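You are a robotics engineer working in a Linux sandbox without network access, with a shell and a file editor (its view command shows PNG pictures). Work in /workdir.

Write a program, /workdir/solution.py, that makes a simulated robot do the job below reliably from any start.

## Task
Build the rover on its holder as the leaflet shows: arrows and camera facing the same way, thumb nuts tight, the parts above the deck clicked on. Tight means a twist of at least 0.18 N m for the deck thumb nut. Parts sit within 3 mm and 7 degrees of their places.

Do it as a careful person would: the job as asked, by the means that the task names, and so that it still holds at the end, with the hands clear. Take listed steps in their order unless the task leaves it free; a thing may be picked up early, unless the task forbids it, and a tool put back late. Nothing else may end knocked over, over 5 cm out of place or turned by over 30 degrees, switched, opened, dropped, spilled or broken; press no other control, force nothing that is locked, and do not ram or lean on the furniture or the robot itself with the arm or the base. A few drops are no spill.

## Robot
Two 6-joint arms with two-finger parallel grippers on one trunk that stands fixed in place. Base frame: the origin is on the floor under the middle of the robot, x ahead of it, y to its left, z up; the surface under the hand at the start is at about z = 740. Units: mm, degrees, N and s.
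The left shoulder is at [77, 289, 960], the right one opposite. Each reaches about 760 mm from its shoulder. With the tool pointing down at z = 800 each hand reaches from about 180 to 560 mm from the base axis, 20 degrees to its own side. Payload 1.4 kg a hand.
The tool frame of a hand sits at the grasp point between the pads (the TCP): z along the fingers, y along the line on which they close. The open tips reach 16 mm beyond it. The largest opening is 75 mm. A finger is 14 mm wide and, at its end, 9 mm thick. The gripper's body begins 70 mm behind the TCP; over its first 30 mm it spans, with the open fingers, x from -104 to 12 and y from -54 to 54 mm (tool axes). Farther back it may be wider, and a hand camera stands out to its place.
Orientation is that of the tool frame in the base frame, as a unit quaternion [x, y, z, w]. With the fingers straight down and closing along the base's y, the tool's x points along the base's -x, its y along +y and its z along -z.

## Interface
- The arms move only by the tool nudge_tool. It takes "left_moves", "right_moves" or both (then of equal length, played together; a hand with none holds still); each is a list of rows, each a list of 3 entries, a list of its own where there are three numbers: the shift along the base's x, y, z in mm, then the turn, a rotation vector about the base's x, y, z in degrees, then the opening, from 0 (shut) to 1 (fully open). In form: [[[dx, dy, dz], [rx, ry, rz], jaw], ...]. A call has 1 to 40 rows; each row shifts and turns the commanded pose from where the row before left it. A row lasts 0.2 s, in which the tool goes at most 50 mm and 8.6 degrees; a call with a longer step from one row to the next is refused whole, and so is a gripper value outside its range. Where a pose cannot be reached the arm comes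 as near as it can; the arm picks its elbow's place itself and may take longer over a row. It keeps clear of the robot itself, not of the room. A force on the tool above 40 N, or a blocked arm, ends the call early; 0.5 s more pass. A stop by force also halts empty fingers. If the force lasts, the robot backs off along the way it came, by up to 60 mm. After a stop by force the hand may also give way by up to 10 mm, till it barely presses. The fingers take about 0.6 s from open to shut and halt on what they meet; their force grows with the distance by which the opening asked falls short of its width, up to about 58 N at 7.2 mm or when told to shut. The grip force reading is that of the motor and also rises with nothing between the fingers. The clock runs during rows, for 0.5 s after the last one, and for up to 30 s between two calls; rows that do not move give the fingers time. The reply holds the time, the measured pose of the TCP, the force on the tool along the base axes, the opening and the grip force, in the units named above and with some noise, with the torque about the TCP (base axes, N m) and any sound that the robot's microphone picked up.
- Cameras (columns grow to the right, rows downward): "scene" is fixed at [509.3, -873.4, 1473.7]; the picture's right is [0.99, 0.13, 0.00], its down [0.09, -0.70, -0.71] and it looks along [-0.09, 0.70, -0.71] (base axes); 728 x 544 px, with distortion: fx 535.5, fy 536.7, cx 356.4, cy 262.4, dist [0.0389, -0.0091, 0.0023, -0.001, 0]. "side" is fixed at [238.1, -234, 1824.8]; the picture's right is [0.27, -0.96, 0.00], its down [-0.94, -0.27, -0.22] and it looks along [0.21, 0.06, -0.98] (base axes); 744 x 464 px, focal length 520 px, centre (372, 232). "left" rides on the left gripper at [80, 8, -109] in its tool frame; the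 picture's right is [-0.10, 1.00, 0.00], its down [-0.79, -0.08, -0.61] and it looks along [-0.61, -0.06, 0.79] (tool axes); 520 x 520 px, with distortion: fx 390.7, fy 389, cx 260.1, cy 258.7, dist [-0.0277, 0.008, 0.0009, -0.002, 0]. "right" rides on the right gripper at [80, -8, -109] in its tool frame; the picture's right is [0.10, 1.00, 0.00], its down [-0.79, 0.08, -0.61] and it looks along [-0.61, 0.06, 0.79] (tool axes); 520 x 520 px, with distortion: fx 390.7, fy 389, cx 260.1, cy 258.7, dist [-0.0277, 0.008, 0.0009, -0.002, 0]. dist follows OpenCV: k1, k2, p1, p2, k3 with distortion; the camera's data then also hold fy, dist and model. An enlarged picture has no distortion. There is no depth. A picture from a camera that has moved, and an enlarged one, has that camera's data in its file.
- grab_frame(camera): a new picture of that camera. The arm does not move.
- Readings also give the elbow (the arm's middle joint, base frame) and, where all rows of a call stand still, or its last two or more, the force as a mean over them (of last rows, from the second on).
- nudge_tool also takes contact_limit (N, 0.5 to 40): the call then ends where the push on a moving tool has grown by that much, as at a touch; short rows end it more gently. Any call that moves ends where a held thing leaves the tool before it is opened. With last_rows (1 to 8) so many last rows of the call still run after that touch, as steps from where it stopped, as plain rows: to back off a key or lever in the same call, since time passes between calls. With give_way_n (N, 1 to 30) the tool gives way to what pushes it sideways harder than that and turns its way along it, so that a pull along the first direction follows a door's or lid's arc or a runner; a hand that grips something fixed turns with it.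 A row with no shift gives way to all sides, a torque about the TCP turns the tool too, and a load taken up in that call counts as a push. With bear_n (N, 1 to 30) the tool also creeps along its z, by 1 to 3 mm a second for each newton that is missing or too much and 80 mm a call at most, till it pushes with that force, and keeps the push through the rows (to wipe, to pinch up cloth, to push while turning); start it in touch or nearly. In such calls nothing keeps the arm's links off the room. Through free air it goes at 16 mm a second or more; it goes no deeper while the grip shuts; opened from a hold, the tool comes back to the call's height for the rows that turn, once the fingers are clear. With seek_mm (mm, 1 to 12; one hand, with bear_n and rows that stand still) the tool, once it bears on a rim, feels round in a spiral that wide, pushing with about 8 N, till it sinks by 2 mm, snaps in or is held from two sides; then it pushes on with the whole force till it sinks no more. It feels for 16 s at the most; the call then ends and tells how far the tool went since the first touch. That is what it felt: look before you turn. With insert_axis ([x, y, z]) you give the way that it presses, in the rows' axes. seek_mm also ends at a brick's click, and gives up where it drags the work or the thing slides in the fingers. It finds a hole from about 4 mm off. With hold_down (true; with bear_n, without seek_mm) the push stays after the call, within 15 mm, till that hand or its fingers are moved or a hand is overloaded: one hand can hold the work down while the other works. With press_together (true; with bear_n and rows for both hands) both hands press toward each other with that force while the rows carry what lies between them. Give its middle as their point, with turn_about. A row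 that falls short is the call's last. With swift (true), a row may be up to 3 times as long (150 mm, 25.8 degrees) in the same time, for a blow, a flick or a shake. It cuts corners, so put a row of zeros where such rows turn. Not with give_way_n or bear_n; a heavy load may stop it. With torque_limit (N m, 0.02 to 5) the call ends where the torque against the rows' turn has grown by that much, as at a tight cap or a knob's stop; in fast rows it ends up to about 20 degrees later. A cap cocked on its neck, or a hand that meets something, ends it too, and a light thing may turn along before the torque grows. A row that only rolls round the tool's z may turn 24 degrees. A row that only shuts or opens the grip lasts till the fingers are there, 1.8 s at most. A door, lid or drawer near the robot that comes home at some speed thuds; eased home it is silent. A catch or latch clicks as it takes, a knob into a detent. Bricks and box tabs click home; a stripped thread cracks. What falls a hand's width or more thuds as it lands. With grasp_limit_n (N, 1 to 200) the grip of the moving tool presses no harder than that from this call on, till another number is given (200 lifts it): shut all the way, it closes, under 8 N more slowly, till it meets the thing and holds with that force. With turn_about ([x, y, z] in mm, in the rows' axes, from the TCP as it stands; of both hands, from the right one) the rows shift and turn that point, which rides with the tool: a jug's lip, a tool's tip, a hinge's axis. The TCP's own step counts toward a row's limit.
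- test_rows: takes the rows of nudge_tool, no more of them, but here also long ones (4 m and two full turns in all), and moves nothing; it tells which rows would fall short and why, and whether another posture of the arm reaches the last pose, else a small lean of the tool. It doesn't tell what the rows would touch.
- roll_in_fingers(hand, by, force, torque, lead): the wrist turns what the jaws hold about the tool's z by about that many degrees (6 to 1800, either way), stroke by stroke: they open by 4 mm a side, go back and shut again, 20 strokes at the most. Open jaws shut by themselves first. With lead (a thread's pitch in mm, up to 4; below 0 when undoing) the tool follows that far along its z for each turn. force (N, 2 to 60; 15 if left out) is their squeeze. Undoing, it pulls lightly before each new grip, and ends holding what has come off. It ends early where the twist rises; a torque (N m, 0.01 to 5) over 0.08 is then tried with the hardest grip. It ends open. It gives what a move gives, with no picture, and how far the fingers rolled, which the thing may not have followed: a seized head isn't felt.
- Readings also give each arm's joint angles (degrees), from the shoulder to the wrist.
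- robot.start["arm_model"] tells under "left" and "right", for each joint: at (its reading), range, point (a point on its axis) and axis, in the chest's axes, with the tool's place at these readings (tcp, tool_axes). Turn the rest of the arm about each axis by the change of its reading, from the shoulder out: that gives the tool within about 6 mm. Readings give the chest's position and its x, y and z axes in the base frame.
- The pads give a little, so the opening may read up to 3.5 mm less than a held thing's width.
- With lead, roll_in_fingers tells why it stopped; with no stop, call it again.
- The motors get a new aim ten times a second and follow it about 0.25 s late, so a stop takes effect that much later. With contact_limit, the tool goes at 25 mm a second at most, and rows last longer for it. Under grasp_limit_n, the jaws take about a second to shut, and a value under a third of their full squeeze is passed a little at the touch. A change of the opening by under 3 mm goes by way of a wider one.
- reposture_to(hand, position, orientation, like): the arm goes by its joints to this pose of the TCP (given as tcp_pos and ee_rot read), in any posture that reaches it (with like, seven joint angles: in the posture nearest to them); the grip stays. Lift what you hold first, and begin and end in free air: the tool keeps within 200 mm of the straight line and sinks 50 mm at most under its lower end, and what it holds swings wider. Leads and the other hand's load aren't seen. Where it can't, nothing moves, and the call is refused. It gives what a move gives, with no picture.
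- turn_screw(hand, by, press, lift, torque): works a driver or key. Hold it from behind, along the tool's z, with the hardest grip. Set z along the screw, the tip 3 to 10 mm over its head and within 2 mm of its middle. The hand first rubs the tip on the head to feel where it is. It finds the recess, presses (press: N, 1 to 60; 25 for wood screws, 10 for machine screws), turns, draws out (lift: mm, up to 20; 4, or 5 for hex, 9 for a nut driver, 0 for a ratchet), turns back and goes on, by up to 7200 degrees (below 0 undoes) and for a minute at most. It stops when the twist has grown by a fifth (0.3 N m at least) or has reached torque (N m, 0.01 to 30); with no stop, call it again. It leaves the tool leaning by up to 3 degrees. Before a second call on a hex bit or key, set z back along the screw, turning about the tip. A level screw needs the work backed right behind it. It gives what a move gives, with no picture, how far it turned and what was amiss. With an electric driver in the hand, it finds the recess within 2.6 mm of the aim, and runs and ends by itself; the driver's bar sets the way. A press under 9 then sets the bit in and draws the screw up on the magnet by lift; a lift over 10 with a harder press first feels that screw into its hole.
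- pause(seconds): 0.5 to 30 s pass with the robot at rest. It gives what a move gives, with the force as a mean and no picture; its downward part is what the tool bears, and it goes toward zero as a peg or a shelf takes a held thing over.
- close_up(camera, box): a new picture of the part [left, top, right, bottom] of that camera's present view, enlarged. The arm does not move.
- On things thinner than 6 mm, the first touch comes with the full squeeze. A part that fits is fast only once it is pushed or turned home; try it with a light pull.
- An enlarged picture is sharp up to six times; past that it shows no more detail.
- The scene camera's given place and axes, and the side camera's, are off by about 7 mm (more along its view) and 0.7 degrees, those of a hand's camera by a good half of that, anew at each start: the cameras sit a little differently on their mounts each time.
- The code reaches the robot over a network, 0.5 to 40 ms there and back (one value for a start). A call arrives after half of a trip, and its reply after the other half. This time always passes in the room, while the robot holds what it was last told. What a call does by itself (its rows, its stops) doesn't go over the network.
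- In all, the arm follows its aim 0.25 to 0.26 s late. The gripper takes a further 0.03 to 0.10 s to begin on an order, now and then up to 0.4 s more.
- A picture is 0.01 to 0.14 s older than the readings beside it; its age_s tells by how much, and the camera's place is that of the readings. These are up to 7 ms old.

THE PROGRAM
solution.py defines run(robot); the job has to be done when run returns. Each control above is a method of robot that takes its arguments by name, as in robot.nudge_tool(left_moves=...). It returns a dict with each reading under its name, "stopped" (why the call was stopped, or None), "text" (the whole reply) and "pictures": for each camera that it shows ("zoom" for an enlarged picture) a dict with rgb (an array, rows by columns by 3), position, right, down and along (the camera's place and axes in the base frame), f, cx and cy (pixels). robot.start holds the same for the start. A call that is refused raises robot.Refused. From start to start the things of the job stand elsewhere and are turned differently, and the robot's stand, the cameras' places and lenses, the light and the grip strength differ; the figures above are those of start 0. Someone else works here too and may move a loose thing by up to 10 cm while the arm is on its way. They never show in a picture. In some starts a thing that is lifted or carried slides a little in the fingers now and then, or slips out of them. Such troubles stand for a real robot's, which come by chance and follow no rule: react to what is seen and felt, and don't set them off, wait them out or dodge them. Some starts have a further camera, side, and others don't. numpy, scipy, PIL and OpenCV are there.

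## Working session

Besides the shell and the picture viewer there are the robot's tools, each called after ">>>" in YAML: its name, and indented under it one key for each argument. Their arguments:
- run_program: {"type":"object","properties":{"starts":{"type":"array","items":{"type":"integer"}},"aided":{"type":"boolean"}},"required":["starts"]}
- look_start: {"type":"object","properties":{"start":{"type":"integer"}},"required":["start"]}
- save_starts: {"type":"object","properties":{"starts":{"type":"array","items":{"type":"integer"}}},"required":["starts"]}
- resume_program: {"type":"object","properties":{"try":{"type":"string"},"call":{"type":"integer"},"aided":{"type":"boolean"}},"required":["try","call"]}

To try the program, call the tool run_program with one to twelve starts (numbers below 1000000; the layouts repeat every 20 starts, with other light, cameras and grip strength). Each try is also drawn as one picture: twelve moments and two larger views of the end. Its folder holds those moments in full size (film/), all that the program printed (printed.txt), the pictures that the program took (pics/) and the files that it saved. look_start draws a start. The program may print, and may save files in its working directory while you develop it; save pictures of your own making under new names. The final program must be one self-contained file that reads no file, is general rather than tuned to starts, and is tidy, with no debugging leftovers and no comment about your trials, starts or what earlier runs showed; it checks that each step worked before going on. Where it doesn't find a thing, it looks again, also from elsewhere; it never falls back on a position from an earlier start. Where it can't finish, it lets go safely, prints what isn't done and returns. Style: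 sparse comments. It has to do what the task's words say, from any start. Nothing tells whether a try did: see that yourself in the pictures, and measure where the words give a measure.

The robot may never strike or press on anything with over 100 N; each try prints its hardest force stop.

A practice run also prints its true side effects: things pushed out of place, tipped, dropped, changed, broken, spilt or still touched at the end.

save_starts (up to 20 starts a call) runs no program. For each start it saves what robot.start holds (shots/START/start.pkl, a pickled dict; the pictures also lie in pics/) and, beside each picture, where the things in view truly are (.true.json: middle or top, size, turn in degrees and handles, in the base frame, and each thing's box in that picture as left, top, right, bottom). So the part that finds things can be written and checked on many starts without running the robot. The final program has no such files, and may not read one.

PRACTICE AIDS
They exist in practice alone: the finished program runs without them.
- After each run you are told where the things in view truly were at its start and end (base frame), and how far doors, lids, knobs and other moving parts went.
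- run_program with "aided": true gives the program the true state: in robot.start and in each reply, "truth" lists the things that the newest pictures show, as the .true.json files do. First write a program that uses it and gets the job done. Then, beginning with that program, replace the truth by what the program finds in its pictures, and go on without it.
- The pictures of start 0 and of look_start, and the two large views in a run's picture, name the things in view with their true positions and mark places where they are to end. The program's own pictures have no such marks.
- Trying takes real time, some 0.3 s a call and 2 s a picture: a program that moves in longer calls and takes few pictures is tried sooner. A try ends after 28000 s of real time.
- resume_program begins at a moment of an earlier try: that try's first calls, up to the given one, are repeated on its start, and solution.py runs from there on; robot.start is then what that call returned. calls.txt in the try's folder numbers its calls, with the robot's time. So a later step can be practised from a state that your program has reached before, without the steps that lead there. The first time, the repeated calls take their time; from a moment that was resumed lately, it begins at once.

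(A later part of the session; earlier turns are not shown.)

View /workdir/v/a.png

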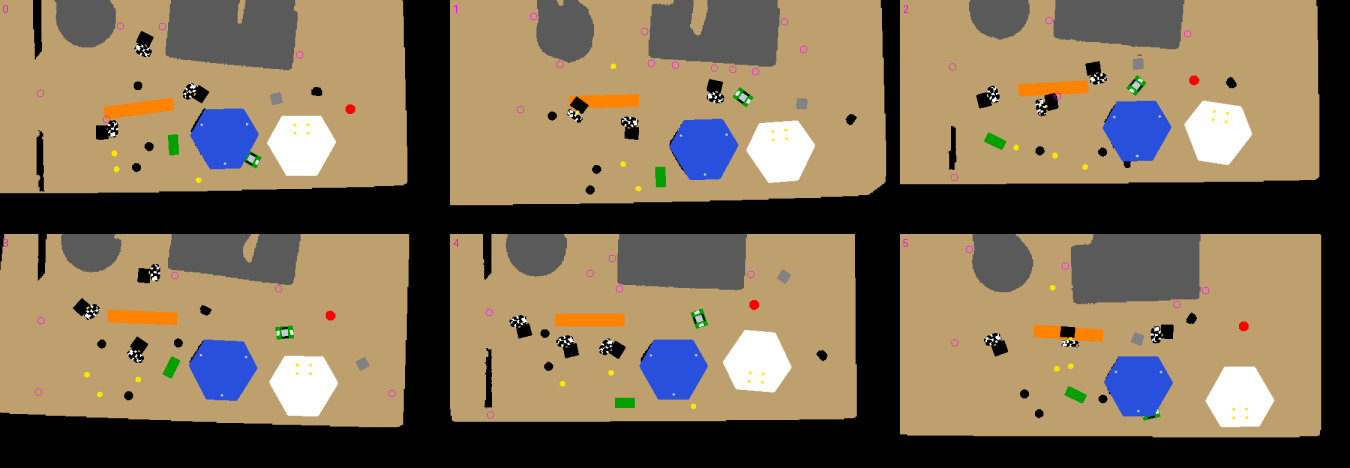

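>>> run_program:
  starts: [143,146,147,150,151,152,153,157,158,159]

```text
start 143: the program ran to its end; ended at 2176 s after 951 calls; force stops 0; side effects: none; picture: runs/037_start143/film.png
truly, at the start (base frame, mm): wheel drive middle [545.0, 186.0, 766.0], turned 142.0 degrees; wheel drive middle [478.0, 14.0, 762.0], turned -6.0 degrees; wheel drive middle [589.0, -274.0, 762.0], turned 166.0 degrees; battery pack middle [311.0, -84.0, 752.0], turned -180.0 degrees; deck spacer middle [275.0, -10.0, 760.0], turned 62.0 degrees; deck spacer middle [690.0, 64.0, 760.0], turned 51.0 degrees; deck spacer middle [356.0, 36.0, 760.0], turned 67.0 degrees; rover deck middle [386.0, -483.0, 754.0], turned -87.0 degrees; deck thumb nut middle [346.0, 127.0, 747.0], turned -115.0 degrees; deck thumb nut middle [277.0, 151.0, 747.0], turned 131.0 degrees; deck thumb nut middle [522.0, 266.0, 747.0], turned 4.0 degrees; driver board middle [567.0, -363.0, 749.0], turned -127.0 degrees; camera mast middle [541.0, -556.0, 787.0], turned 178.0 degrees; mast camera middle [486.0, -717.0, 763.0], turned 138.0 degrees; stop button middle [735.0, -569.0, 755.0], turned -7.0 degrees; servo driver box middle [394.0, 690.0, 748.0], turned -15.0 degrees
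truly, at the end (base frame, mm): wheel drive middle [490.0, -222.0, 782.0], turned 0.0 degrees; wheel drive middle [354.0, -159.0, 782.0], turned 120.0 degrees; wheel drive middle [367.0, -309.0, 782.0], turned -120.0 degrees; battery pack middle [399.0, -230.0, 782.0], turned 90.0 degrees; deck spacer middle [447.0, -306.0, 790.0], turned -70.0 degrees; deck spacer middle [448.0, -155.0, 790.0], turned 166.0 degrees; deck spacer middle [316.0, -229.0, 790.0], turned -23.0 degrees; rover deck middle [400.0, -230.0, 823.0], turned -91.0 degrees; deck thumb nut middle [317.0, -229.0, 822.0], turned 175.0 degrees; deck thumb nut middle [447.0, -305.0, 822.0], turned 145.0 degrees; deck thumb nut middle [448.0, -155.0, 822.0], turned 47.0 degrees; driver board middle [567.0, -363.0, 749.0], turned -127.0 degrees; camera mast middle [541.0, -556.0, 787.0], turned 178.0 degrees; mast camera middle [486.0, -717.0, 763.0], turned 138.0 degrees; stop button middle [735.0, -569.0, 755.0], turned -7.0 degrees; rover chassis middle [400.0, -230.0, 793.0], turned -90.0 degrees
Interrupted: a stop button lies where no hand can take it
Interrupted: a stop button lies where no hand can take it
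Interrupted: a stop button lies where no hand can take it
Not fitted: 1 x stop button, 1 x driver board, 1 x mast, 1 x camera.
calls 951 cpu 132
rss 379

start 146: the program ran to its end; ended at 2161 s after 997 calls; force stops 0; side effects: none; picture: runs/037_start146/film.png
truly, at the start (base frame, mm): wheel drive middle [569.0, 315.0, 762.0], turned -75.0 degrees; wheel drive middle [540.0, 116.0, 765.0], turned 104.0 degrees; wheel drive middle [643.0, -48.0, 762.0], turned -171.0 degrees; battery pack middle [422.0, 293.0, 752.0], turned 64.0 degrees; deck spacer middle [371.0, 96.0, 760.0], turned -118.0 degrees; deck spacer middle [399.0, 224.0, 760.0], turned -133.0 degrees; deck spacer middle [332.0, -4.0, 760.0], turned 5.0 degrees; rover deck middle [442.0, -445.0, 754.0], turned -99.0 degrees; deck thumb nut middle [339.0, -146.0, 747.0], turned -81.0 degrees; deck thumb nut middle [387.0, 146.0, 747.0], turned 136.0 degrees; deck thumb nut middle [383.0, -66.0, 747.0], turned 126.0 degrees; driver board middle [600.0, -180.0, 749.0], turned -41.0 degrees; camera mast middle [672.0, -187.0, 787.0], turned 90.0 degrees; mast camera middle [603.0, -492.0, 763.0], turned -147.0 degrees; stop button middle [612.0, -369.0, 755.0], turned 171.0 degrees; wheel rest middle [594.0, 93.0, 750.0], turned -87.0 degrees
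truly, at the end (base frame, mm): wheel drive middle [541.0, -173.0, 782.0], turned 0.0 degrees; wheel drive middle [404.0, -108.0, 782.0], turned 119.0 degrees; wheel drive middle [417.0, -259.0, 782.0], turned -120.0 degrees; battery pack middle [450.0, -180.0, 782.0], turned -90.0 degrees; deck spacer middle [497.0, -256.0, 790.0], turned 158.0 degrees; deck spacer middle [498.0, -105.0, 790.0], turned 42.0 degrees; deck spacer middle [366.0, -179.0, 790.0], turned -35.0 degrees; rover deck middle [450.0, -180.0, 823.0], turned -90.0 degrees; deck thumb nut middle [339.0, -146.0, 747.0], turned -81.0 degrees; deck thumb nut middle [497.0, -255.0, 822.0], turned -64.0 degrees; deck thumb nut middle [367.0, -179.0, 822.0], turned 30.0 degrees; driver board middle [429.0, 16.0, 749.0], turned -40.0 degrees; camera mast middle [673.0, -186.0, 787.0], turned 87.0 degrees; mast camera middle [603.0, -492.0, 763.0], turned -147.0 degrees; stop button middle [612.0, -369.0, 755.0], turned 171.0 degrees; rover chassis middle [450.0, -180.0, 793.0], turned -90.0 degrees
Interrupted: a thumb nut lies where no hand can take it
Interrupted: a thumb nut lies where no hand can take it
Interrupted: a thumb nut lies where no hand can take it
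Not fitted: 1 x thumb nut, 1 x stop button, 1 x driver board, 1 x mast, 1 x camera.
calls 997 cpu 262
rss 477

start 147: the program ran to its end; ended at 1772 s after 800 calls; force stops 0; side effects: none; picture: runs/037_start147/film.png
truly, at the start (base frame, mm): wheel drive middle [638.0, 328.0, 762.0], turned -131.0 degrees; wheel drive middle [504.0, 151.0, 762.0], turned 146.0 degrees; wheel drive middle [759.0, 128.0, 762.0], turned -91.0 degrees; battery pack middle [452.0, 40.0, 752.0], turned -24.0 degrees; deck spacer middle [419.0, 320.0, 760.0], turned -102.0 degrees; deck spacer middle [354.0, 275.0, 760.0], turned -46.0 degrees; deck spacer middle [408.0, 150.0, 760.0], turned 97.0 degrees; rover deck middle [406.0, -397.0, 754.0], turned -88.0 degrees; deck thumb nut middle [533.0, 21.0, 747.0], turned -48.0 degrees; deck thumb nut middle [353.0, 179.0, 747.0], turned -105.0 degrees; deck thumb nut middle [527.0, 278.0, 747.0], turned 174.0 degrees; driver board middle [580.0, -331.0, 749.0], turned -83.0 degrees; camera mast middle [485.0, -591.0, 787.0], turned -149.0 degrees; mast camera middle [649.0, -63.0, 763.0], turned -116.0 degrees; stop button middle [641.0, -479.0, 755.0], turned -33.0 degrees; rover chassis middle [450.0, -130.0, 793.0], turned -90.0 degrees
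truly, at the end (base frame, mm): wheel drive middle [417.0, -208.0, 782.0], turned -121.0 degrees; wheel drive middle [404.0, -58.0, 782.0], turned 119.0 degrees; wheel drive middle [541.0, -122.0, 782.0], turned 0.0 degrees; battery pack middle [450.0, -130.0, 782.0], turned -90.0 degrees; deck spacer middle [498.0, -54.0, 790.0], turned -57.0 degrees; deck spacer middle [367.0, -129.0, 790.0], turned -3.0 degrees; deck spacer middle [497.0, -205.0, 790.0], turned -20.0 degrees; rover deck middle [450.0, -130.0, 823.0], turned -90.0 degrees; deck thumb nut middle [498.0, -55.0, 822.0], turned -145.0 degrees; deck thumb nut middle [367.0, -129.0, 822.0], turned -178.0 degrees; deck thumb nut middle [497.0, -205.0, 822.0], turned 47.0 degrees; driver board middle [506.0, -130.0, 828.0], turned 90.0 degrees; camera mast middle [450.0, -130.0, 863.0], turned -90.0 degrees; mast camera middle [449.0, -130.0, 923.0], turned -89.0 degrees; stop button middle [431.0, -180.0, 831.0], turned 88.0 degrees; rover chassis middle [450.0, -130.0, 793.0], turned -90.0 degrees
The rover is built.
calls 800 cpu 101
rss 361

start 150: the program ran to its end; ended at 1250 s after 553 calls; force stops 0; side effects: none; picture: runs/037_start150/film.png
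truly, at the start (base frame, mm): wheel drive middle [594.0, 375.0, 762.0], turned 14.0 degrees; wheel drive middle [516.0, 73.0, 762.0], turned 57.0 degrees; wheel drive middle [529.0, 222.0, 762.0], turned 13.0 degrees; battery pack middle [338.0, 34.0, 752.0], turned 90.0 degrees; deck spacer middle [327.0, -196.0, 760.0], turned 89.0 degrees; deck spacer middle [404.0, 239.0, 760.0], turned 121.0 degrees; deck spacer middle [443.0, 77.0, 760.0], turned 107.0 degrees; rover deck middle [477.0, -408.0, 754.0], turned 85.0 degrees; deck thumb nut middle [462.0, 283.0, 747.0], turned -24.0 degrees; deck thumb nut middle [570.0, 294.0, 747.0], turned -8.0 degrees; deck thumb nut middle [778.0, 145.0, 747.0], turned 16.0 degrees; driver board middle [619.0, -216.0, 749.0], turned -161.0 degrees; camera mast middle [753.0, -495.0, 787.0], turned 145.0 degrees; mast camera middle [489.0, -620.0, 763.0], turned 41.0 degrees; stop button middle [660.0, -398.0, 755.0], turned 32.0 degrees; rover chassis middle [450.0, -130.0, 793.0], turned -90.0 degrees
truly, at the end (base frame, mm): wheel drive middle [540.0, -123.0, 782.0], turned 0.0 degrees; wheel drive middle [404.0, -59.0, 782.0], turned 119.0 degrees; wheel drive middle [417.0, -209.0, 782.0], turned -120.0 degrees; battery pack middle [449.0, -130.0, 782.0], turned 90.0 degrees; deck spacer middle [367.0, -130.0, 790.0], turned -178.0 degrees; deck spacer middle [498.0, -55.0, 790.0], turned 178.0 degrees; deck spacer middle [497.0, -205.0, 790.0], turned 87.0 degrees; rover deck middle [450.0, -130.0, 823.0], turned -90.0 degrees; deck thumb nut middle [367.0, -129.0, 822.0], turned -34.0 degrees; deck thumb nut middle [497.0, -206.0, 822.0], turned 156.0 degrees; deck thumb nut middle [793.0, 131.0, 747.0],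 turned 15.0 degrees; driver board middle [619.0, -216.0, 749.0], turned -161.0 degrees; camera mast middle [753.0, -495.0, 787.0], turned 145.0 degrees; mast camera middle [489.0, -620.0, 763.0], turned 41.0 degrees; stop button middle [660.0, -398.0, 755.0], turned 32.0 degrees; rover chassis middle [450.0, -130.0, 793.0], turned -90.0 degrees
Interrupted: a thumb nut lies where no hand can take it
Interrupted: a thumb nut lies where no hand can take it
Interrupted: a thumb nut lies where no hand can take it
Not fitted: 1 x thumb nut, 1 x stop button, 1 x driver board, 1 x mast, 1 x camera.
calls 553 cpu 95
rss 384

start 151: the program ran to its end; ended at 1817 s after 839 calls; force stops 1, the hardest at 40 N; side effects: none; picture: runs/037_start151/film.png
truly, at the start (base frame, mm): wheel drive middle [421.0, 324.0, 762.0], turned 13.0 degrees; wheel drive middle [668.0, 193.0, 762.0], turned -1.0 degrees; wheel drive middle [506.0, 79.0, 762.0], turned -51.0 degrees; battery pack middle [352.0, 228.0, 752.0], turned 5.0 degrees; deck spacer middle [351.0, 144.0, 760.0], turned -30.0 degrees; deck spacer middle [422.0, 23.0, 760.0], turned -113.0 degrees; deck spacer middle [533.0, 209.0, 760.0], turned -71.0 degrees; rover deck middle [435.0, -394.0, 754.0], turned -100.0 degrees; deck thumb nut middle [398.0, 170.0, 747.0], turned 55.0 degrees; deck thumb nut middle [361.0, -3.0, 747.0], turned 33.0 degrees; deck thumb nut middle [534.0, 284.0, 747.0], turned -35.0 degrees; driver board middle [354.0, -164.0, 749.0], turned -162.0 degrees; camera mast middle [699.0, -431.0, 787.0], turned -115.0 degrees; mast camera middle [633.0, -166.0, 763.0], turned -34.0 degrees; stop button middle [640.0, -229.0, 755.0], turned -17.0 degrees; rover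 chassis middle [450.0, -130.0, 793.0], turned -90.0 degrees
truly, at the end (base frame, mm): wheel drive middle [404.0, -59.0, 782.0], turned 120.0 degrees; wheel drive middle [541.0, -122.0, 782.0], turned 0.0 degrees; wheel drive middle [418.0, -209.0, 782.0], turned -120.0 degrees; battery pack middle [450.0, -130.0, 782.0], turned -90.0 degrees; deck spacer middle [498.0, -205.0, 790.0], turned 67.0 degrees; deck spacer middle [367.0, -130.0, 790.0], turned 20.0 degrees; deck spacer middle [497.0, -55.0, 790.0], turned -22.0 degrees; rover deck middle [450.0, -130.0, 823.0], turned -90.0 degrees; deck thumb nut middle [498.0, -54.0, 822.0], turned 117.0 degrees; deck thumb nut middle [367.0, -130.0, 822.0], turned 0.0 degrees; deck thumb nut middle [498.0, -205.0, 822.0], turned 46.0 degrees; driver board middle [506.0, -130.0, 828.0], turned -90.0 degrees; camera mast middle [450.0, -130.0, 863.0], turned 90.0 degrees; mast camera middle [449.0, -130.0, 923.0], turned -90.0 degrees; stop button middle [431.0, -179.0, 831.0], turned 87.0 degrees; rover chassis middle [450.0, -130.0, 793.0], turned -90.0 degrees
The rover is built.
calls 839 cpu 126
rss 384

start 152: the program ran to its end; ended at 3365 s after 1666 calls; force stops 0; side effects: none; picture: runs/037_start152/film.png
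truly, at the start (base frame, mm): wheel drive middle [450.0, 226.0, 762.0], turned -8.0 degrees; wheel drive middle [599.0, 141.0, 772.0], turned -176.0 degrees; wheel drive middle [605.0, 56.0, 772.0], turned -176.0 degrees; battery pack middle [471.0, 89.0, 752.0], turned -180.0 degrees; deck spacer middle [585.0, -229.0, 760.0], turned -5.0 degrees; deck spacer middle [682.0, 169.0, 760.0], turned 132.0 degrees; deck spacer middle [534.0, 50.0, 760.0], turned 155.0 degrees; rover deck middle [487.0, -378.0, 754.0], turned -10.0 degrees; deck thumb nut middle [397.0, 45.0, 747.0], turned -26.0 degrees; deck thumb nut middle [407.0, 305.0, 747.0], turned -142.0 degrees; deck thumb nut middle [334.0, 113.0, 747.0], turned -151.0 degrees; driver board middle [569.0, -81.0, 749.0], turned 26.0 degrees; camera mast middle [351.0, -537.0, 787.0], turned 27.0 degrees; mast camera middle [710.0, -394.0, 763.0], turned -53.0 degrees; stop button middle [455.0, -596.0, 755.0], turned -128.0 degrees; servo driver box middle [444.0, 790.0, 748.0], turned -15.0 degrees
truly, at the end (base frame, mm): wheel drive middle [403.0, -59.0, 782.0], turned 120.0 degrees; wheel drive middle [417.0, -209.0, 782.0], turned -120.0 degrees; wheel drive middle [540.0, -122.0, 782.0], turned 0.0 degrees; battery pack middle [449.0, -130.0, 782.0], turned -90.0 degrees; deck spacer middle [367.0, -130.0, 790.0], turned -117.0 degrees; deck spacer middle [498.0, -55.0, 790.0], turned 122.0 degrees; deck spacer middle [497.0, -206.0, 790.0], turned -127.0 degrees; rover deck middle [449.0, -131.0, 823.0], turned -90.0 degrees; deck thumb nut middle [367.0, -130.0, 822.0], turned -38.0 degrees; deck thumb nut middle [497.0, -55.0, 822.0], turned -134.0 degrees; deck thumb nut middle [497.0, -205.0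, 822.0], turned -41.0 degrees; driver board middle [569.0, -81.0, 749.0], turned 26.0 degrees; camera mast middle [351.0, -537.0, 787.0], turned 27.0 degrees; mast camera middle [710.0, -394.0, 763.0], turned -53.0 degrees; stop button middle [431.0, -181.0, 831.0], turned 90.0 degrees; rover chassis middle [450.0, -130.0, 793.0], turned -90.0 degrees
Interrupted: a driver board was not found
Interrupted: a driver board was not found
Interrupted: a driver board was not found
Not fitted: 1 x driver board, 1 x mast, 1 x camera.
calls 1666 cpu 324
rss 384

start 153: the program ran to its end; ended at 2561 s after 1263 calls; force stops 0; side effects: none; picture: runs/037_start153/film.png
truly, at the start (base frame, mm): wheel drive middle [440.0, 235.0, 762.0], turned -71.0 degrees; wheel drive middle [680.0, 179.0, 762.0], turned -157.0 degrees; wheel drive middle [622.0, -104.0, 762.0], turned 119.0 degrees; battery pack middle [417.0, 75.0, 752.0], turned -5.0 degrees; deck spacer middle [488.0, 51.0, 760.0], turned 119.0 degrees; deck spacer middle [316.0, -101.0, 760.0], turned 91.0 degrees; deck spacer middle [332.0, 356.0, 760.0], turned -55.0 degrees; rover deck middle [432.0, -470.0, 754.0], turned -91.0 degrees; deck thumb nut middle [442.0, 5.0, 747.0], turned 114.0 degrees; deck thumb nut middle [491.0, 102.0, 747.0], turned -164.0 degrees; deck thumb nut middle [402.0, 140.0, 747.0], turned -71.0 degrees; driver board middle [619.0, -257.0, 749.0], turned 104.0 degrees; camera mast middle [666.0, -571.0, 787.0], turned 13.0 degrees; mast camera middle [576.0, -448.0, 763.0], turned -175.0 degrees; stop button middle [578.0, -555.0, 755.0], turned -150.0 degrees; rover chassis middle [450.0, -130.0, 793.0], turned -90.0 degrees
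truly, at the end (base frame, mm): wheel drive middle [404.0, -55.0, 781.0], turned 118.0 degrees; wheel drive middle [539.0, -122.0, 786.0], turned -2.0 degrees; wheel drive middle [413.0, -205.0, 787.0], turned -122.0 degrees; battery pack middle [448.0, -127.0, 785.0], turned 88.0 degrees; deck spacer middle [493.0, -204.0, 796.0], turned 8.0 degrees; deck spacer middle [365.0, -124.0, 791.0], turned -74.0 degrees; deck spacer middle [498.0, -54.0, 791.0], turned -61.0 degrees; rover deck middle [447.0, -127.0, 826.0], turned -92.0 degrees; deck thumb nut middle [364.0, -124.0, 823.0], turned 74.0 degrees; deck thumb nut middle [497.0, -53.0, 823.0], turned -25.0 degrees; deck thumb nut middle [492.0, -203.0, 828.0], turned -179.0 degrees; driver board middle [503.0, -128.0, 832.0], turned 89.0 degrees; camera mast middle [446.0, -125.0, 865.0], turned 179.0 degrees; mast camera middle [445.0, -123.0, 926.0], turned -90.0 degrees; stop button middle [428.0, -176.0, 834.0], turned -93.0 degrees; rover chassis middle [448.0, -127.0, 796.0], turned -92.0 degrees
The rover is built.
calls 1263 cpu 141
rss 376

start 157: the program ran to its end; ended at 3248 s after 1503 calls; force stops 0; side effects: rv rest tipped; rv rest was pushed out of place; picture: runs/037_start157/film.png
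truly, at the start (base frame, mm): wheel drive middle [445.0, 327.0, 762.0], turned -22.0 degrees; wheel drive middle [642.0, 135.0, 771.0], turned 17.0 degrees; wheel drive middle [441.0, 224.0, 762.0], turned 0.0 degrees; battery pack middle [496.0, 32.0, 752.0], turned 167.0 degrees; deck spacer middle [370.0, 254.0, 760.0], turned -145.0 degrees; deck spacer middle [415.0, 107.0, 760.0], turned 9.0 degrees; deck spacer middle [305.0, 65.0, 760.0], turned 19.0 degrees; rover deck middle [420.0, -430.0, 754.0], turned -92.0 degrees; deck thumb nut middle [428.0, -29.0, 747.0], turned -167.0 degrees; deck thumb nut middle [365.0, 88.0, 747.0], turned -124.0 degrees; deck thumb nut middle [639.0, -35.0, 747.0], turned -109.0 degrees; driver board middle [606.0, -320.0, 749.0], turned 13.0 degrees; camera mast middle [432.0, -588.0, 787.0], turned -8.0 degrees; mast camera middle [657.0, -445.0, 763.0], turned 34.0 degrees; stop button middle [497.0, -588.0, 755.0], turned -177.0 degrees; rover chassis middle [450.0, -130.0, 793.0], turned -90.0 degrees
truly, at the end (base frame, mm): wheel drive middle [404.0, -55.0, 781.0], turned 118.0 degrees; wheel drive middle [538.0, -122.0, 786.0], turned -2.0 degrees; wheel drive middle [413.0, -206.0, 787.0], turned -122.0 degrees; battery pack middle [448.0, -128.0, 785.0], turned -92.0 degrees; deck spacer middle [498.0, -54.0, 791.0], turned 51.0 degrees; deck spacer middle [493.0, -205.0, 796.0], turned 126.0 degrees; deck spacer middle [364.0, -125.0, 791.0], turned -60.0 degrees; rover deck middle [448.0, -126.0, 826.0], turned -92.0 degrees; deck thumb nut middle [497.0, -53.0, 823.0], turned -128.0 degrees; deck thumb nut middle [492.0, -203.0, 828.0], turned 166.0 degrees; deck thumb nut middle [364.0, -124.0, 823.0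], turned -100.0 degrees; driver board middle [503.0, -128.0, 832.0], turned 89.0 degrees; camera mast middle [447.0, -125.0, 865.0], turned 179.0 degrees; mast camera middle [445.0, -123.0, 926.0], turned -89.0 degrees; stop button middle [428.0, -175.0, 834.0], turned -94.0 degrees; rover chassis middle [448.0, -127.0, 796.0], turned -92.0 degrees
The rover is built.
calls 1503 cpu 260
rss 440

start 158: the program ran to its end; ended at 1734 s after 765 calls; force stops 0; side effects: none; picture: runs/037_start158/film.png
truly, at the start (base frame, mm): wheel drive middle [533.0, 293.0, 762.0], turned 21.0 degrees; wheel drive middle [562.0, 49.0, 772.0], turned 177.0 degrees; wheel drive middle [570.0, -261.0, 762.0], turned 89.0 degrees; battery pack middle [371.0, 29.0, 752.0], turned 65.0 degrees; deck spacer middle [465.0, 45.0, 760.0], turned -40.0 degrees; deck spacer middle [454.0, 92.0, 760.0], turned -28.0 degrees; deck spacer middle [723.0, 108.0, 760.0], turned 67.0 degrees; rover deck middle [365.0, -514.0, 754.0], turned 91.0 degrees; deck thumb nut middle [370.0, 198.0, 747.0], turned 118.0 degrees; deck thumb nut middle [308.0, 150.0, 747.0], turned 64.0 degrees; deck thumb nut middle [357.0, -61.0, 747.0], turned 135.0 degrees; driver board middle [310.0, -220.0, 749.0], turned -77.0 degrees; camera mast middle [555.0, -178.0, 787.0], turned -19.0 degrees; mast camera middle [620.0, -356.0, 763.0], turned -32.0 degrees; stop button middle [593.0, -528.0, 755.0], turned 161.0 degrees; rover chassis middle [400.0, -180.0, 793.0], turned -90.0 degrees
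truly, at the end (base frame, mm): wheel drive middle [490.0, -172.0, 782.0], turned 0.0 degrees; wheel drive middle [354.0, -109.0, 782.0], turned 120.0 degrees; wheel drive middle [367.0, -258.0, 782.0], turned -120.0 degrees; battery pack middle [399.0, -180.0, 782.0], turned -90.0 degrees; deck spacer middle [316.0, -179.0, 790.0], turned 86.0 degrees; deck spacer middle [447.0, -255.0, 790.0], turned 96.0 degrees; deck spacer middle [447.0, -104.0, 790.0], turned -125.0 degrees; rover deck middle [399.0, -180.0, 823.0], turned -90.0 degrees; deck thumb nut middle [448.0, -105.0, 822.0], turned -6.0 degrees; deck thumb nut middle [447.0, -255.0, 822.0], turned -160.0 degrees; deck thumb nut middle [317.0, -179.0, 822.0], turned 146.0 degrees; driver board middle [455.0, -180.0, 828.0], turned -90.0 degrees; camera mast middle [399.0, -180.0, 863.0], turned 89.0 degrees; mast camera middle [399.0, -180.0, 923.0], turned -90.0 degrees; stop button middle [381.0, -230.0, 831.0], turned -179.0 degrees; rover chassis middle [400.0, -180.0, 793.0], turned -90.0 degrees
The rover is built.
calls 765 cpu 127
rss 379

start 159: the program ran to its end; ended at 1860 s after 826 calls; force stops 0; side effects: none; picture: runs/037_start159/film.png
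truly, at the start (base frame, mm): wheel drive middle [382.0, 304.0, 762.0], turned -100.0 degrees; wheel drive middle [623.0, 272.0, 772.0], turned -32.0 degrees; wheel drive middle [511.0, 152.0, 762.0], turned 34.0 degrees; battery pack middle [631.0, -176.0, 752.0], turned 71.0 degrees; deck spacer middle [302.0, -92.0, 760.0], turned 86.0 degrees; deck spacer middle [333.0, 41.0, 760.0], turned -123.0 degrees; deck spacer middle [413.0, 192.0, 760.0], turned 105.0 degrees; rover deck middle [514.0, -433.0, 754.0], turned -90.0 degrees; deck thumb nut middle [492.0, 271.0, 747.0], turned 62.0 degrees; deck thumb nut middle [511.0, 52.0, 747.0], turned 86.0 degrees; deck thumb nut middle [401.0, 125.0, 747.0], turned 118.0 degrees; driver board middle [606.0, -17.0, 749.0], turned -167.0 degrees; camera mast middle [660.0, -373.0, 787.0], turned 170.0 degrees; mast camera middle [657.0, -307.0, 763.0], turned 129.0 degrees; stop button middle [729.0, -395.0, 755.0], turned 46.0 degrees
truly, at the end (base frame, mm): wheel drive middle [404.0, -58.0, 782.0], turned 119.0 degrees; wheel drive middle [541.0, -122.0, 782.0], turned 0.0 degrees; wheel drive middle [417.0, -208.0, 782.0], turned -121.0 degrees; battery pack middle [450.0, -130.0, 782.0], turned 89.0 degrees; deck spacer middle [497.0, -206.0, 790.0], turned -52.0 degrees; deck spacer middle [367.0, -129.0, 790.0], turned 177.0 degrees; deck spacer middle [498.0, -55.0, 790.0], turned -4.0 degrees; rover deck middle [450.0, -130.0, 823.0], turned -91.0 degrees; deck thumb nut middle [497.0, -205.0, 822.0], turned -91.0 degrees; deck thumb nut middle [498.0, -55.0, 822.0], turned 2.0 degrees; deck thumb nut middle [367.0, -129.0, 822.0], turned -79.0 degrees; driver board middle [522.0, 8.0, 749.0], turned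 -167.0 degrees; camera mast middle [553.0, -302.0, 787.0], turned -161.0 degrees; mast camera middle [657.0, -307.0, 763.0], turned 129.0 degrees; stop button middle [729.0, -395.0, 755.0], turned 46.0 degrees; rover chassis middle [450.0, -130.0, 793.0], turned -90.0 degrees
Interrupted: a stop button lies where no hand can take it
Interrupted: a stop button lies where no hand can take it
Interrupted: a stop button lies where no hand can take it
Not fitted: 1 x stop button, 1 x driver board, 1 x mast, 1 x camera.
calls 826 cpu 116
rss 351
```

```bash
cd /workdir; cat tools/digest.py; python3 tools/digest.py 037_start153 037_start157
```

```text
# one line per attempt: what happened
import sys,re
for run in sys.argv[1:]:
    print('#####',run); cur=None; out=[]
    for l in open(f'/workdir/runs/{run}/say.txt'):
        w=l.split()
        if len(w)<2: continue
        if w[1]=='==':
            m=re.match(r'(\d+) == (.*?) \[(.*?)\] (\w)\w+ (.*)',l); r=m.group(5).split()
            t=r[-2] if r[-1] in('True','False') else r[-1]
            out.append(f"\n{m.group(1)} t{float(t):.0f} {m.group(2).replace('wheel ','').replace('thumb ','').replace('driver ','').replace('stop ','')} {m.group(4)}"+(f" s{r[1][0]} c{float(r[2]):.1f} {float(r[3]):.0f}/{float(r[4]):.0f}" if r[0]=='seat' else '')+(' HALF' if r[-1]=='True' else '')+':')
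        elif w[1]=='at' and w[2]=='grasp': out.append('g')
        elif w[1]=='at': out.append('v')
        elif w[1] in('closed',): out.append(f' C{float(w[2]):.0f} ')
        elif w[1]=='hold': out.append('h')
        elif w[1]=='rub': out.append('r')
        elif w[1]=='seek': out.append('S')
        elif w[1]=='seated': out.append('!')
        elif w[1]=='pull': out.append(f'p{float(w[2]):.0f}')
        elif w[1]=='regrip': out.append('o')
        elif w[1]=='tighten': out.append('t')
        elif w[1]=='hunt': out.append('?')
        elif w[1]=='inspect': out.append('' if out and out[-1] in('',' I') else ' I')
        elif w[1]=='moving': out.append('m')
        elif w[1] in('LOST','gone','NOT','FAILED','refused'): out.append(' '+w[1]+('('+w[2][:6]+')' if len(w)>2 and w[1] in('gone','NOT') else '')+' ')
        elif 'TEXT' in l:
            t=l.split('TEXT')[1].strip()
            out.append('*' if 'snap' in t else 'T' if 'twist' in t or 'torque' in t else '' if 'seek' in t or 'sank' in t or 'felt' in t else '<'+t[:28]+'>')
    print(''.join(out).strip())
##### 037_start153
59 t114 battery r s0 c1.0 15/15:gg C-1 hvh!
78 t175 drive l s1 c0.9 3/15:gg C-1 hvrrh!
99 t214 drive l sN c5.9 48/48:gggg
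112 t230 drive l sN c6.3 48/48:gggg
124 t246 drive l sN c7.0 48/48:gggg
139 t270 drag drive r:
148 t286 drive l sN c6.5 56/56:ggg C-0 hv
167 t323 drive r s2 c0.5 12/8:gg C-1 hvh!
187 t358 drive l sN c4.8 40/41:ggg C-0 hv
206 t390 drive r s0 c1.4 34/15:ggg C0 hvh!
227 t425 spacer r s0 c0.2 1/0:gg C-1 hvvvh!
247 t466 spacer r s1 c1.1 16/15:gg C-1 hvrrrrvrrrrvvhvrrrrvrrrrvvhvrrrrvrrrrvvhvrrrvvh!
314 t594 spacer l s2 c1.5 30/30:gg C-2 hvrrrrrrrrvhvrrrrvrrrrvvhvrrrrrrrrvhvrrrrrrvrrrrvvhvrvvrvvhv
399 t744 spacer l s2 c1.6 30/30:gg C-1 hvrrrrvvh! I
427 t791 deck r s0 c0.4 1/0:gg C-1 hvvh!
447 t826 nut r s0 c0.8 1/0:gg C-2 hvrrrrp-0oooooooooTtttttt
527 t1075 nut l sN c1.1 0/0:gg C-2 hv
544 t1104 nut r s1 c0.4 0/0:ggg C-1 hvrrrrp-0oooooooTttttoTttttoTttttttttttttt
645 t1378 nut l sN c3.2 2/0:gg C-1 hv
662 t1411 nut r s2 c2.3 15/15:ggg C-2 hvrrrrp0ooooooooooooooTttttt
768 t1705 button r sN c2.3 30/30:gggg C-2 hv
787 t1734 button r s0 c0.4 0/0:gggg C-2 hvvvvvvvvvvvvvvvvvvhvrrrv*h!
836 t1815 board r s0 c4.5 26/26:gg C1 hvrrrrrrrrvhvrrrrvrrrrvvhvrrrrvrrr*rvh!
891 t1910 mast r sN c4.1 59/60:gg C-2 hv
907 t1936 mast r s0 c0.0 0/0:ggg C-1 hvv*h!
929 t1977 camera r s0 c1.3 23/22:gg C1 hvv*h!<heard: pop>vhvrrrrrvrrrrrrrrvhv*h!<heard: pop>vhvrrrr*h!<heard: pop>vhvrrrrr*h!<heard: pop>vhv
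1007 t2107 camera r s0 c0.3 15/15:gg C-1 hvrrrrvrrrrvvhvrrrrvrrrrvvhvrrrrvrrrrvvhvrrrrrrrrvhvrrrrrrrrvhv
1093 t2260 camera r s0 c0.6 8/8:gg C1 hvrrrrrrrvrrrrr*rrr<heard: pop>vhvvhvvhvvhvvhv
1148 t2354 camera r s0 c1.0 15/15:gg C-1 hvrrrrvrrrrvvhvrrrrrvrrrrvvhvrrrrvrrrrvvhvrrrrrrrrvhvrrrrrrrrvhv
1234 t2512 camera r s0 c1.6 0/0:gg C1 hvrrrrr*vh! I
##### 037_start157
61 t148 drag nut r:
70 t166 battery r s0 c1.3 16/15:ggg<stopped in row 1 (right hand> C-0 hvrrrrvh!
97 t216 drive l s1 c1.7 20/8:gg
106 t236 drive l s1 c1.7 20/0:gg C0 hvrrrrh!
127 t272 drive l sN c2.4 3/3:gg C-0 hv
143 t298 drive r s2 c0.8 12/8:gg C-1 hvh!
165 t338 drag drive l: LOST ?
176 t361 drive l sN c8.1 33/38:gg C-0 hv
192 t390 drive l sN c4.2 30/41:ggg C-0 hv
210 t419 drive r s0 c1.4 27/8:ggg C-1 hvh!
231 t455 spacer r s0 c0.2 1/0:ggg C-2 hvvvh!
253 t490 spacer r s1 c0.5 7/8:gggg C-2 hvvvh!
278 t533 spacer l s2 c1.6 29/30:gggg
294 t561 spacer l sN c4.5 48/38:gggg
308 t582 spacer l s2 c6.0 49/41:ggg C-2 hvrrrrvrvvhvrrrrvrrrrvvhvrrrrrvrrrrvvrrrrvvhvrrrrvvrrrrvvhvrrrvvh! I
399 t744 deck r s0 c0.3 1/0:gg<stopped in row 1 (right hand> C-1 hvrrrvh!
425 t791 nut r s1 c0.5 1/0:gg C-2 hvrrrrp6vhvrrrrp7vhvrrrrrrrrp8vhvrrp0oooooooTttttoTttttoTtttttttttttt
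567 t1174 nut l sN c3.1 30/30:
571 t1186 nut l sN c5.5 47/49:g
576 t1203 nut l sN c6.0 47/49:g
581 t1215 nut l sN c6.7 47/49:g
586 t1227 drag nut l:
596 t1254 nut l sN c3.5 37/38:gg C-2 hv
612 t1286 nut r s0 c0.4 0/0:gg C-1 hvrrrrrp6vhvrrrrp6vhvrrrrrp8vhvrrrrrrp1oooooooooTtttttttttt
743 t1656 drag nut r: LOST ?
757 t1709 drag nut l:
759 t1714 drag nut l: LOST ?
772 t1753 drag nut r: LOST ???
790 t1802 drag nut l:
799 t1821 nut r sN c2.3 0/0:g
806 t1838 nut r sN c2.4 0/0:gg
813 t1849 nut r sN c2.5 8/8:gg C-2 hv
829 t1873 nut r s2 c1.7 15/15:gg C-2 hvrrrrp8vhvrrrrrrrrp7vhvrrrrp14vhvrrrrp9vhvrrrrp9vhv
918 t2055 nut r s2 c1.8 15/15:gg C-2 hvrrrrp8vhvrrrrrrrrp9vhvrrrrp13vhvrrrrp8vhvrrrrrrp0ooooooooTttttooTtttttt
1070 t2454 button r s0 c1.3 16/15:gggg C-2 hvvvvvvvvvvvvvvvvvvhvvvvvvvvvvvvvvvvvvhvvvvvvvvvvvvvvvvvvhvvvvvvvvvvvvvvvvvvhvvvvvvvvvvvvvvvvvvhv
1199 t2692 button r s0 c0.5 0/0:gg C-1 hvvvvvvvvvvvvvvvvvvhvvvvvvvvvvvvvvvvvvhvvvvvvvvvvvvvvvvhvvvvvvvvvvvv*h!
1295 t2875 board r s0 c1.4 22/22:ggg C-1 hvrrrrvrrrrvvhvrrrrrrrrvhvrrrrrrrrvvhvrrrrvvhvrrrrvrrrrvvhv
1385 t3027 board r s0 c2.1 22/22:gg C-2 hv*h!
1403 t3059 mast r s0 c0.1 8/8:ggg C-1 hvrrrrvrrrrvvhvrrrrvrrrrvv*h!
1449 t3146 camera r sN c2.6 46/45:gg C-1 hhv
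1467 t3183 camera r s0 c0.7 8/8:ggg C1 hvrrrr*vh! I
```

```bash
cd /workdir; awk '$1>=247 && $1<=330' runs/037_start153/say.txt | grep -v refit | cut -c1-120
```

```text
247 == spacer [473.6 36.2 758.0] right seat 1 1.10 15.91 15.00 465.50 False
254 at grasp [5.2 1.1 15.6 0.2 -0.4 0.0] 0.79 0.99
256 at grasp [-0.7 1.7 1.3 0.3 0.1 0.4] 0.80 0.93
258 closed -1.20
261 hold [-1.7 0.1 -0.5 0.1 0.8 0.0] 0.89 0.91 0.90
261 base [1.3 0.2 0.3 0.3 -0.2 -0.2] 0.83 0.16
262    at [-0.4 0.5 52.8 -0.4 0.4 0.1]
263    rub [0.1 0.8 52.9] [-0.9 0.0 52.8]
264    rub [-0.6 1.0 52.7] [1.4 0.0 52.8]
265    rub [0.4 1.1 52.6] [-1.9 0.0 52.8]
266    rub [0.1 0.8 52.5] [2.4 0.0 52.8]
267    at [0.4 0.1 52.2 0.5 0.6 -0.1]
268    rub [0.6 0.8 52.9] [-0.9 0.0 52.2]
269    rub [-0.3 0.0 52.5] [1.4 0.0 52.2]
270    rub [0.5 0.7 52.5] [-1.9 0.0 52.2]
271    rub [0.3 -0.2 52.8] [2.4 0.0 52.2]
272    at [0.7 -0.5 52.2 0.4 0.5 0.1]
274    at [-0.3 0.4 74.6 0.1 -0.1 0.1]
275 hold [-1.7 0.1 -0.5 0.0 0.8 0.0] 0.87 0.91 0.90
275 base [0.5 0.4 -0.3 0.2 -0.2 -0.2] 0.85 0.15
276    at [-0.1 1.7 53.4 0.1 0.2 0.1]
277    rub [-0.3 1.3 53.0] [0.7 -0.6 53.4]
278    rub [-0.2 1.8 53.4] [-1.0 1.0 53.4]
279    rub [0.2 1.4 53.1] [1.4 -1.3 53.4]
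280    rub [-1.4 1.0 53.2] [-1.8 1.6 53.4]
281    at [0.9 -0.5 52.9 0.9 0.2 0.7]
282    rub [0.4 0.9 53.3] [-0.9 0.0 52.9]
283    rub [-0.1 0.4 53.2] [1.4 0.0 52.9]
284    rub [0.4 1.7 53.2] [-1.9 0.0 52.9]
285    rub [0.4 2.0 53.0] [2.4 0.0 52.9]
286    at [0.6 1.9 52.9 0.9 0.4 0.5]
288    at [-0.3 -0.6 75.5 -0.0 -0.1 -0.0]
289 hold [-1.6 0.1 -0.5 0.0 0.8 0.0] 0.90 0.91 0.90
289 base [1.1 1.2 0.0 0.3 -0.2 -0.2] 0.84 0.16
290    at [-0.0 1.2 53.1 -0.0 0.3 0.1]
291    rub [0.1 0.6 53.0] [-0.1 0.9 53.1]
292    rub [0.6 0.1 53.1] [0.1 -1.4 53.1]
293    rub [-0.1 1.1 52.9] [-0.1 1.9 53.1]
294    rub [0.2 0.7 52.9] [0.2 -2.4 53.1]
295    at [0.4 -0.4 52.6 0.3 0.6 0.2]
296    rub [0.5 0.5 53.2] [-0.9 0.0 52.6]
297    rub [-0.1 -0.1 52.8] [1.4 0.0 52.6]
298    rub [0.9 0.3 52.9] [-1.9 0.0 52.6]
299    rub [0.3 -0.1 52.9] [2.4 0.0 52.6]
300    at [0.9 -0.9 52.6 0.6 0.5 0.1]
302    at [-0.5 -0.2 74.6 -0.0 -0.1 -0.1]
303 hold [-1.7 0.1 -0.5 0.0 0.8 0.0] 0.89 0.90 0.90
303 base [1.0 1.6 -0.0 0.2 -0.1 -0.3] 0.86 0.16
304    at [-0.4 1.1 53.3 0.3 0.1 0.2]
305    rub [-0.1 1.9 53.3] [-0.6 -0.7 53.3]
306    rub [-0.6 0.9 53.1] [0.9 1.1 53.3]
307    rub [-0.3 -1.7 48.2] [-1.2 -1.5 53.3]
308    at [0.1 -0.3 32.3 -0.3 0.3 -0.2]
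309    at [0.9 0.6 0.3 -0.1 0.6 -0.1]
311 slid 0.70 [-1.8 -0.0 -0.7 -0.1 0.5 0.0]
311 hold [-2.3 -0.0 0.3 -0.1 3.7 0.0] 0.85 0.90 0.85
311 base [0.2 0.1 -0.2 0.2 -0.2 -0.0] 0.83 0.19
311 seated [0.2 -0.1 -0.6 -2.7 2.1 -0.0]
314 == spacer [296.4 340.9 760.1] left seat 2 1.53 29.75 30.00 594.40 False
321 at grasp [7.2 2.9 14.0 -0.2 2.1 -0.0] 0.98 0.99
323 at grasp [0.6 0.7 -1.6 -0.3 0.7 -0.4] 0.98 0.97
325 closed -2.10
328 hold [1.2 -0.3 -2.8 -0.2 1.0 0.1] 0.72 0.91 0.90
328 base [2.4 0.8 0.4 0.5 -0.2 -0.3] 0.65 0.42
329    at [1.2 -0.8 50.8 -0.2 -0.2 0.1]
330    rub [2.0 -1.1 51.0] [-0.9 0.0 50.8]
```

```bash
cd /workdir; awk '$1>=308 && $1<=410' runs/037_start157/say.txt | grep -v 'refit\|rub' | cut -c1-120
```

```text
308 == spacer [385.5 271.4 748.8] left seat 2 6.00 49.40 41.25 582.50 False
313 at grasp [8.7 0.2 14.0 1.4 4.8 0.9] 0.80 0.77
315 at grasp [-0.4 0.4 4.5 3.0 5.9 2.0] 0.88 1.00
317 at grasp [2.4 -0.0 2.2 -0.5 -2.5 -1.0] 0.63 0.68
319 closed -2.10
322 hold [7.1 0.2 -0.3 0.0 -3.1 0.0] 0.80 0.91 0.93
322 base [-0.6 1.5 -0.0 0.2 -0.2 -0.1] 0.66 0.65
323    at [0.5 -1.5 51.6 0.6 0.0 0.2]
328    at [0.2 -4.9 50.5 0.9 3.5 0.4]
330    at [-1.3 -2.7 37.8 0.6 1.3 0.3]
332    at [-1.0 0.6 74.5 -0.0 -0.0 0.2]
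333 hold [7.1 0.1 -0.4 0.0 -3.1 0.0] 0.80 0.86 0.93
333 base [-1.6 1.5 0.1 0.1 -0.3 -0.2] 0.64 0.64
334    at [-1.8 -1.2 51.7 0.2 0.6 0.3]
339    at [0.5 -2.9 50.2 0.8 3.7 0.2]
344    at [1.3 -1.5 50.0 0.6 4.5 0.2]
346    at [-1.0 -0.0 76.2 -0.2 0.2 -0.1]
349 hold [7.1 0.1 -0.4 0.1 -3.3 0.2] 0.81 0.89 0.93
349 base [-0.2 1.9 -0.3 0.1 -0.3 -0.2] 0.64 0.65
350    at [-0.1 -0.9 51.0 0.3 0.8 0.0]
356    at [1.0 -2.1 50.0 0.9 3.1 0.1]
361    at [0.3 -3.5 36.4 1.0 0.9 0.2]
362    at [0.9 -3.5 24.6 0.3 2.8 0.1]
367    at [0.6 -3.4 18.0 0.7 1.6 0.2]
369    at [0.8 -0.4 75.9 0.4 -0.9 0.1]
370 hold [6.8 -0.0 -1.1 0.1 -2.8 0.1] 0.88 0.84 0.94
370 base [-1.3 1.7 0.0 0.1 -0.3 -0.3] 0.65 0.64
371    at [-0.9 -1.4 51.4 0.0 0.4 -0.1]
376    at [-0.2 -1.6 35.5 0.4 1.5 0.2]
377    at [0.1 -1.7 15.0 0.2 2.6 0.2]
382    at [-0.1 -2.2 5.5 0.3 1.1 0.1]
384    at [1.3 -0.2 74.3 -0.0 -0.9 -0.1]
385 hold [6.7 0.1 -1.9 0.1 -2.8 0.2] 0.83 0.81 0.94
385 base [-1.1 1.4 0.1 0.1 -0.3 -0.2] 0.65 0.64
386    at [0.7 -2.0 52.0 0.7 0.5 0.2]
390    at [1.0 0.4 32.0 -0.2 0.1 -0.1]
391    at [-0.5 0.4 1.0 -0.5 1.0 -0.1]
393 hold [7.0 0.1 -2.8 -0.0 -2.6 0.0] 0.87 0.54 0.74
393 base [-0.4 2.6 0.6 0.0 -0.1 -0.1] 0.66 0.45
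393 seated [0.8 -0.1 0.6 -0.6 0.9 -0.2]
399 base [0.4 0.1 0.5 -0.1 0.2 0.2] 0.63 0.67
399 inspect battery [0.4 -0.5 0.6 0.6 -0.5 -0.2] 0.93 0.86 0.96
399 inspect wheel drive [-0.4 -0.3 0.4 0.6 0.1 -0.2] 0.78 0.87 0.99
399 inspect wheel drive [-0.1 0.3 -0.4 0.5 -0.5 0.0] 0.77 0.69 0.97
399 inspect wheel drive [-0.2 0.0 -0.4 -0.0 0.5 -0.4] 0.77 0.79 0.68
399 inspect spacer [0.3 -0.5 -0.8 0.2 -0.2 -0.0] 0.78 0.78 0.86
399 inspect spacer [1.6 0.7 0.7 -1.4 1.6 0.1] 0.80 0.88 0.91
399 inspect spacer [-0.8 1.0 0.8 -3.9 2.0 -0.1] 0.74 0.80 0.89
399 == deck [417.7 -423.3 755.8] right seat 0 0.35 1.42 0.00 744.50 False
403 base [-1.1 -1.9 0.3 0.2 -0.4 0.3] 0.54 0.60
407 at grasp [0.2 0.3 19.0 -0.2 -0.1 0.2] 0.69 1.00
409 at grasp [0.5 0.2 -0.2 0.0 -0.4 0.4] 0.53 1.00
410 nudge_tool TEXT stopped in row 1 (right hand): the held thing left the tool; the commanded pose is now the measured 
```

```bash
cd /workdir; for r in 153 157; do echo $r; awk '$1>=420' runs/037_start$r/say.txt | grep -E '== |base |pull|started' | awk '/base/{gsub(/[\[\]]/,""); if ($3*$3+$4*$4>9 || $6*$6+$7*$7+$8*$8>1) print; next} {print}' | cut -c1-90 | head -32; done
```

```text
153
427 == deck [436.6 -489.4 756.1] right seat 0 0.36 0.87 0.00 791.40 False
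447 == thumb nut [425.9 -12.0 746.3] right seat 0 0.80 1.00 0.00 825.60 False
465 started [1.9 -1.7 3.8] 35
467 pull -0.15
527 == thumb nut [382.6 123.7 745.6] left seat None 1.12 0.16 0.00 1075.10 False
544 == thumb nut [383.6 30.9 747.2] right seat 1 0.39 0.00 0.00 1104.00 False
565 started [0.5 -1.3 3.1] 35
567 pull -0.17
645 == thumb nut [473.2 89.3 744.8] left seat None 3.24 1.68 0.00 1378.20 False
662 == thumb nut [383.9 32.3 747.2] right seat 2 2.32 15.00 15.00 1411.30 False
683 started [3.0 -2.3 5.0] 21
685 pull 0.24
768 == stop button [586.6 -568.4 754.3] right seat None 2.26 30.27 30.00 1705.40 False
787 == stop button [529.9 -399.9 755.5] right seat 0 0.39 0.00 0.00 1733.60 False
825 base -1.9 7.8 3.9 -0.3 -0.1 -2.7 0.55 0.67
833 base -1.6 9.7 2.9 -0.4 -0.6 -2.8 0.64 0.56
836 == driver board [614.5 -266.7 748.6] right seat 0 4.53 26.02 26.25 1814.80 False
848 base 0.9 3.1 3.5 -0.3 0.8 -0.3 0.31 0.41
874 base 0.3 2.1 3.6 -0.4 0.9 -0.9 0.41 0.42
891 == mast [673.7 -579.2 787.5] right seat None 4.06 59.32 60.00 1910.50 False
907 == mast [533.5 -330.2 787.6] right seat 0 0.02 0.00 0.00 1935.70 False
921 base 4.1 -2.5 3.8 1.1 0.7 -2.1 0.73 0.67
926 base 4.1 -2.5 3.3 1.6 0.7 -2.2 0.78 0.67
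929 == camera [580.6 -459.3 762.9] right seat 0 1.28 22.81 22.50 1977.30 False
941 base -4.0 -9.0 3.4 0.6 -0.2 -0.5 0.77 1.00
946 base -4.7 -0.4 0.5 0.1 0.1 -0.1 0.22 0.89
950 base -3.6 -7.1 3.7 0.7 -0.2 -0.4 0.71 1.00
968 base -3.8 -7.3 2.8 0.8 -0.1 -0.3 0.70 0.99
972 base -4.1 0.2 0.3 0.1 0.1 -0.1 0.22 0.89
977 base -3.2 -7.2 3.5 0.7 -0.2 -0.2 0.70 1.00
985 base -3.5 0.3 0.7 0.1 0.1 0.0 0.22 0.89
989 base -2.7 -8.2 3.5 0.6 -0.3 -0.1 0.70 1.00
157
425 == thumb nut [356.0 99.3 746.4] right seat 1 0.45 0.71 0.00 790.80 False
443 started [1.5 0.2 4.8] 34
445 pull 6.45
457 started [1.4 -1.3 5.1] 34
459 pull 7.34
475 started [-0.6 0.1 4.9] 34
477 pull 7.83
487 started [3.7 -8.1 2.2] 34
489 pull 0.47
567 == thumb nut [411.6 -12.4 745.7] left seat None 3.09 30.40 30.00 1174.20 False
571 == thumb nut [640.5 -26.1 746.3] left seat None 5.47 47.47 48.75 1186.30 False
576 == thumb nut [637.7 -24.8 746.9] left seat None 5.97 47.20 48.75 1203.00 False
581 == thumb nut [637.4 -25.4 747.0] left seat None 6.65 46.95 48.75 1215.20 False
586 == drag thumb nut [638.2 -25.3 747.4] left [28.4 72.3 54.8 11.7 96.7 96.8] [-77.3 20.7
596 == thumb nut [586.8 -7.2 747.2] left seat None 3.46 37.06 37.50 1253.70 False
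612 == thumb nut [387.2 53.1 747.2] right seat 0 0.41 0.00 0.00 1285.90 False
632 started [1.0 1.7 4.9] 34
634 pull 6.10
646 started [2.3 2.8 4.7] 34
648 pull 5.95
661 started [1.5 1.3 4.8] 34
663 pull 7.70
677 started [6.2 -5.9 2.0] 34
679 pull 0.86
743 == drag thumb nut [408.3 -15.4 747.4] right [45.7 48.0 87.8 34.8 99.4 -71.3] [-20.7 77
757 == drag thumb nut [411.8 -14.2 740.6] left [30.2 49.2 99.4 12.9 70.0 103.9] [-69.3 40.
759 == drag thumb nut [413.5 -15.4 752.1] left [38.5 50.8 81.8 36.3 94.8 78.2] [-40.0 69.3
772 == drag thumb nut [417.6 -17.4 746.7] right [46.9 50.3 84.3 39.6 101.9 -80.0] [-40.0 6
790 == drag thumb nut [412.2 -17.4 747.1] left [29.0 51.7 125.0 -53.5 64.3 74.5] [-40.0 69
799 == thumb nut [389.9 -0.0 749.5] right seat None 2.32 0.26 0.00 1820.80 False
806 == thumb nut [379.4 4.7 746.9] right seat None 2.44 0.15 0.00 1838.10 False
813 == thumb nut [380.0 5.6 747.3] right seat None 2.50 7.86 7.50 1849.00 False
```

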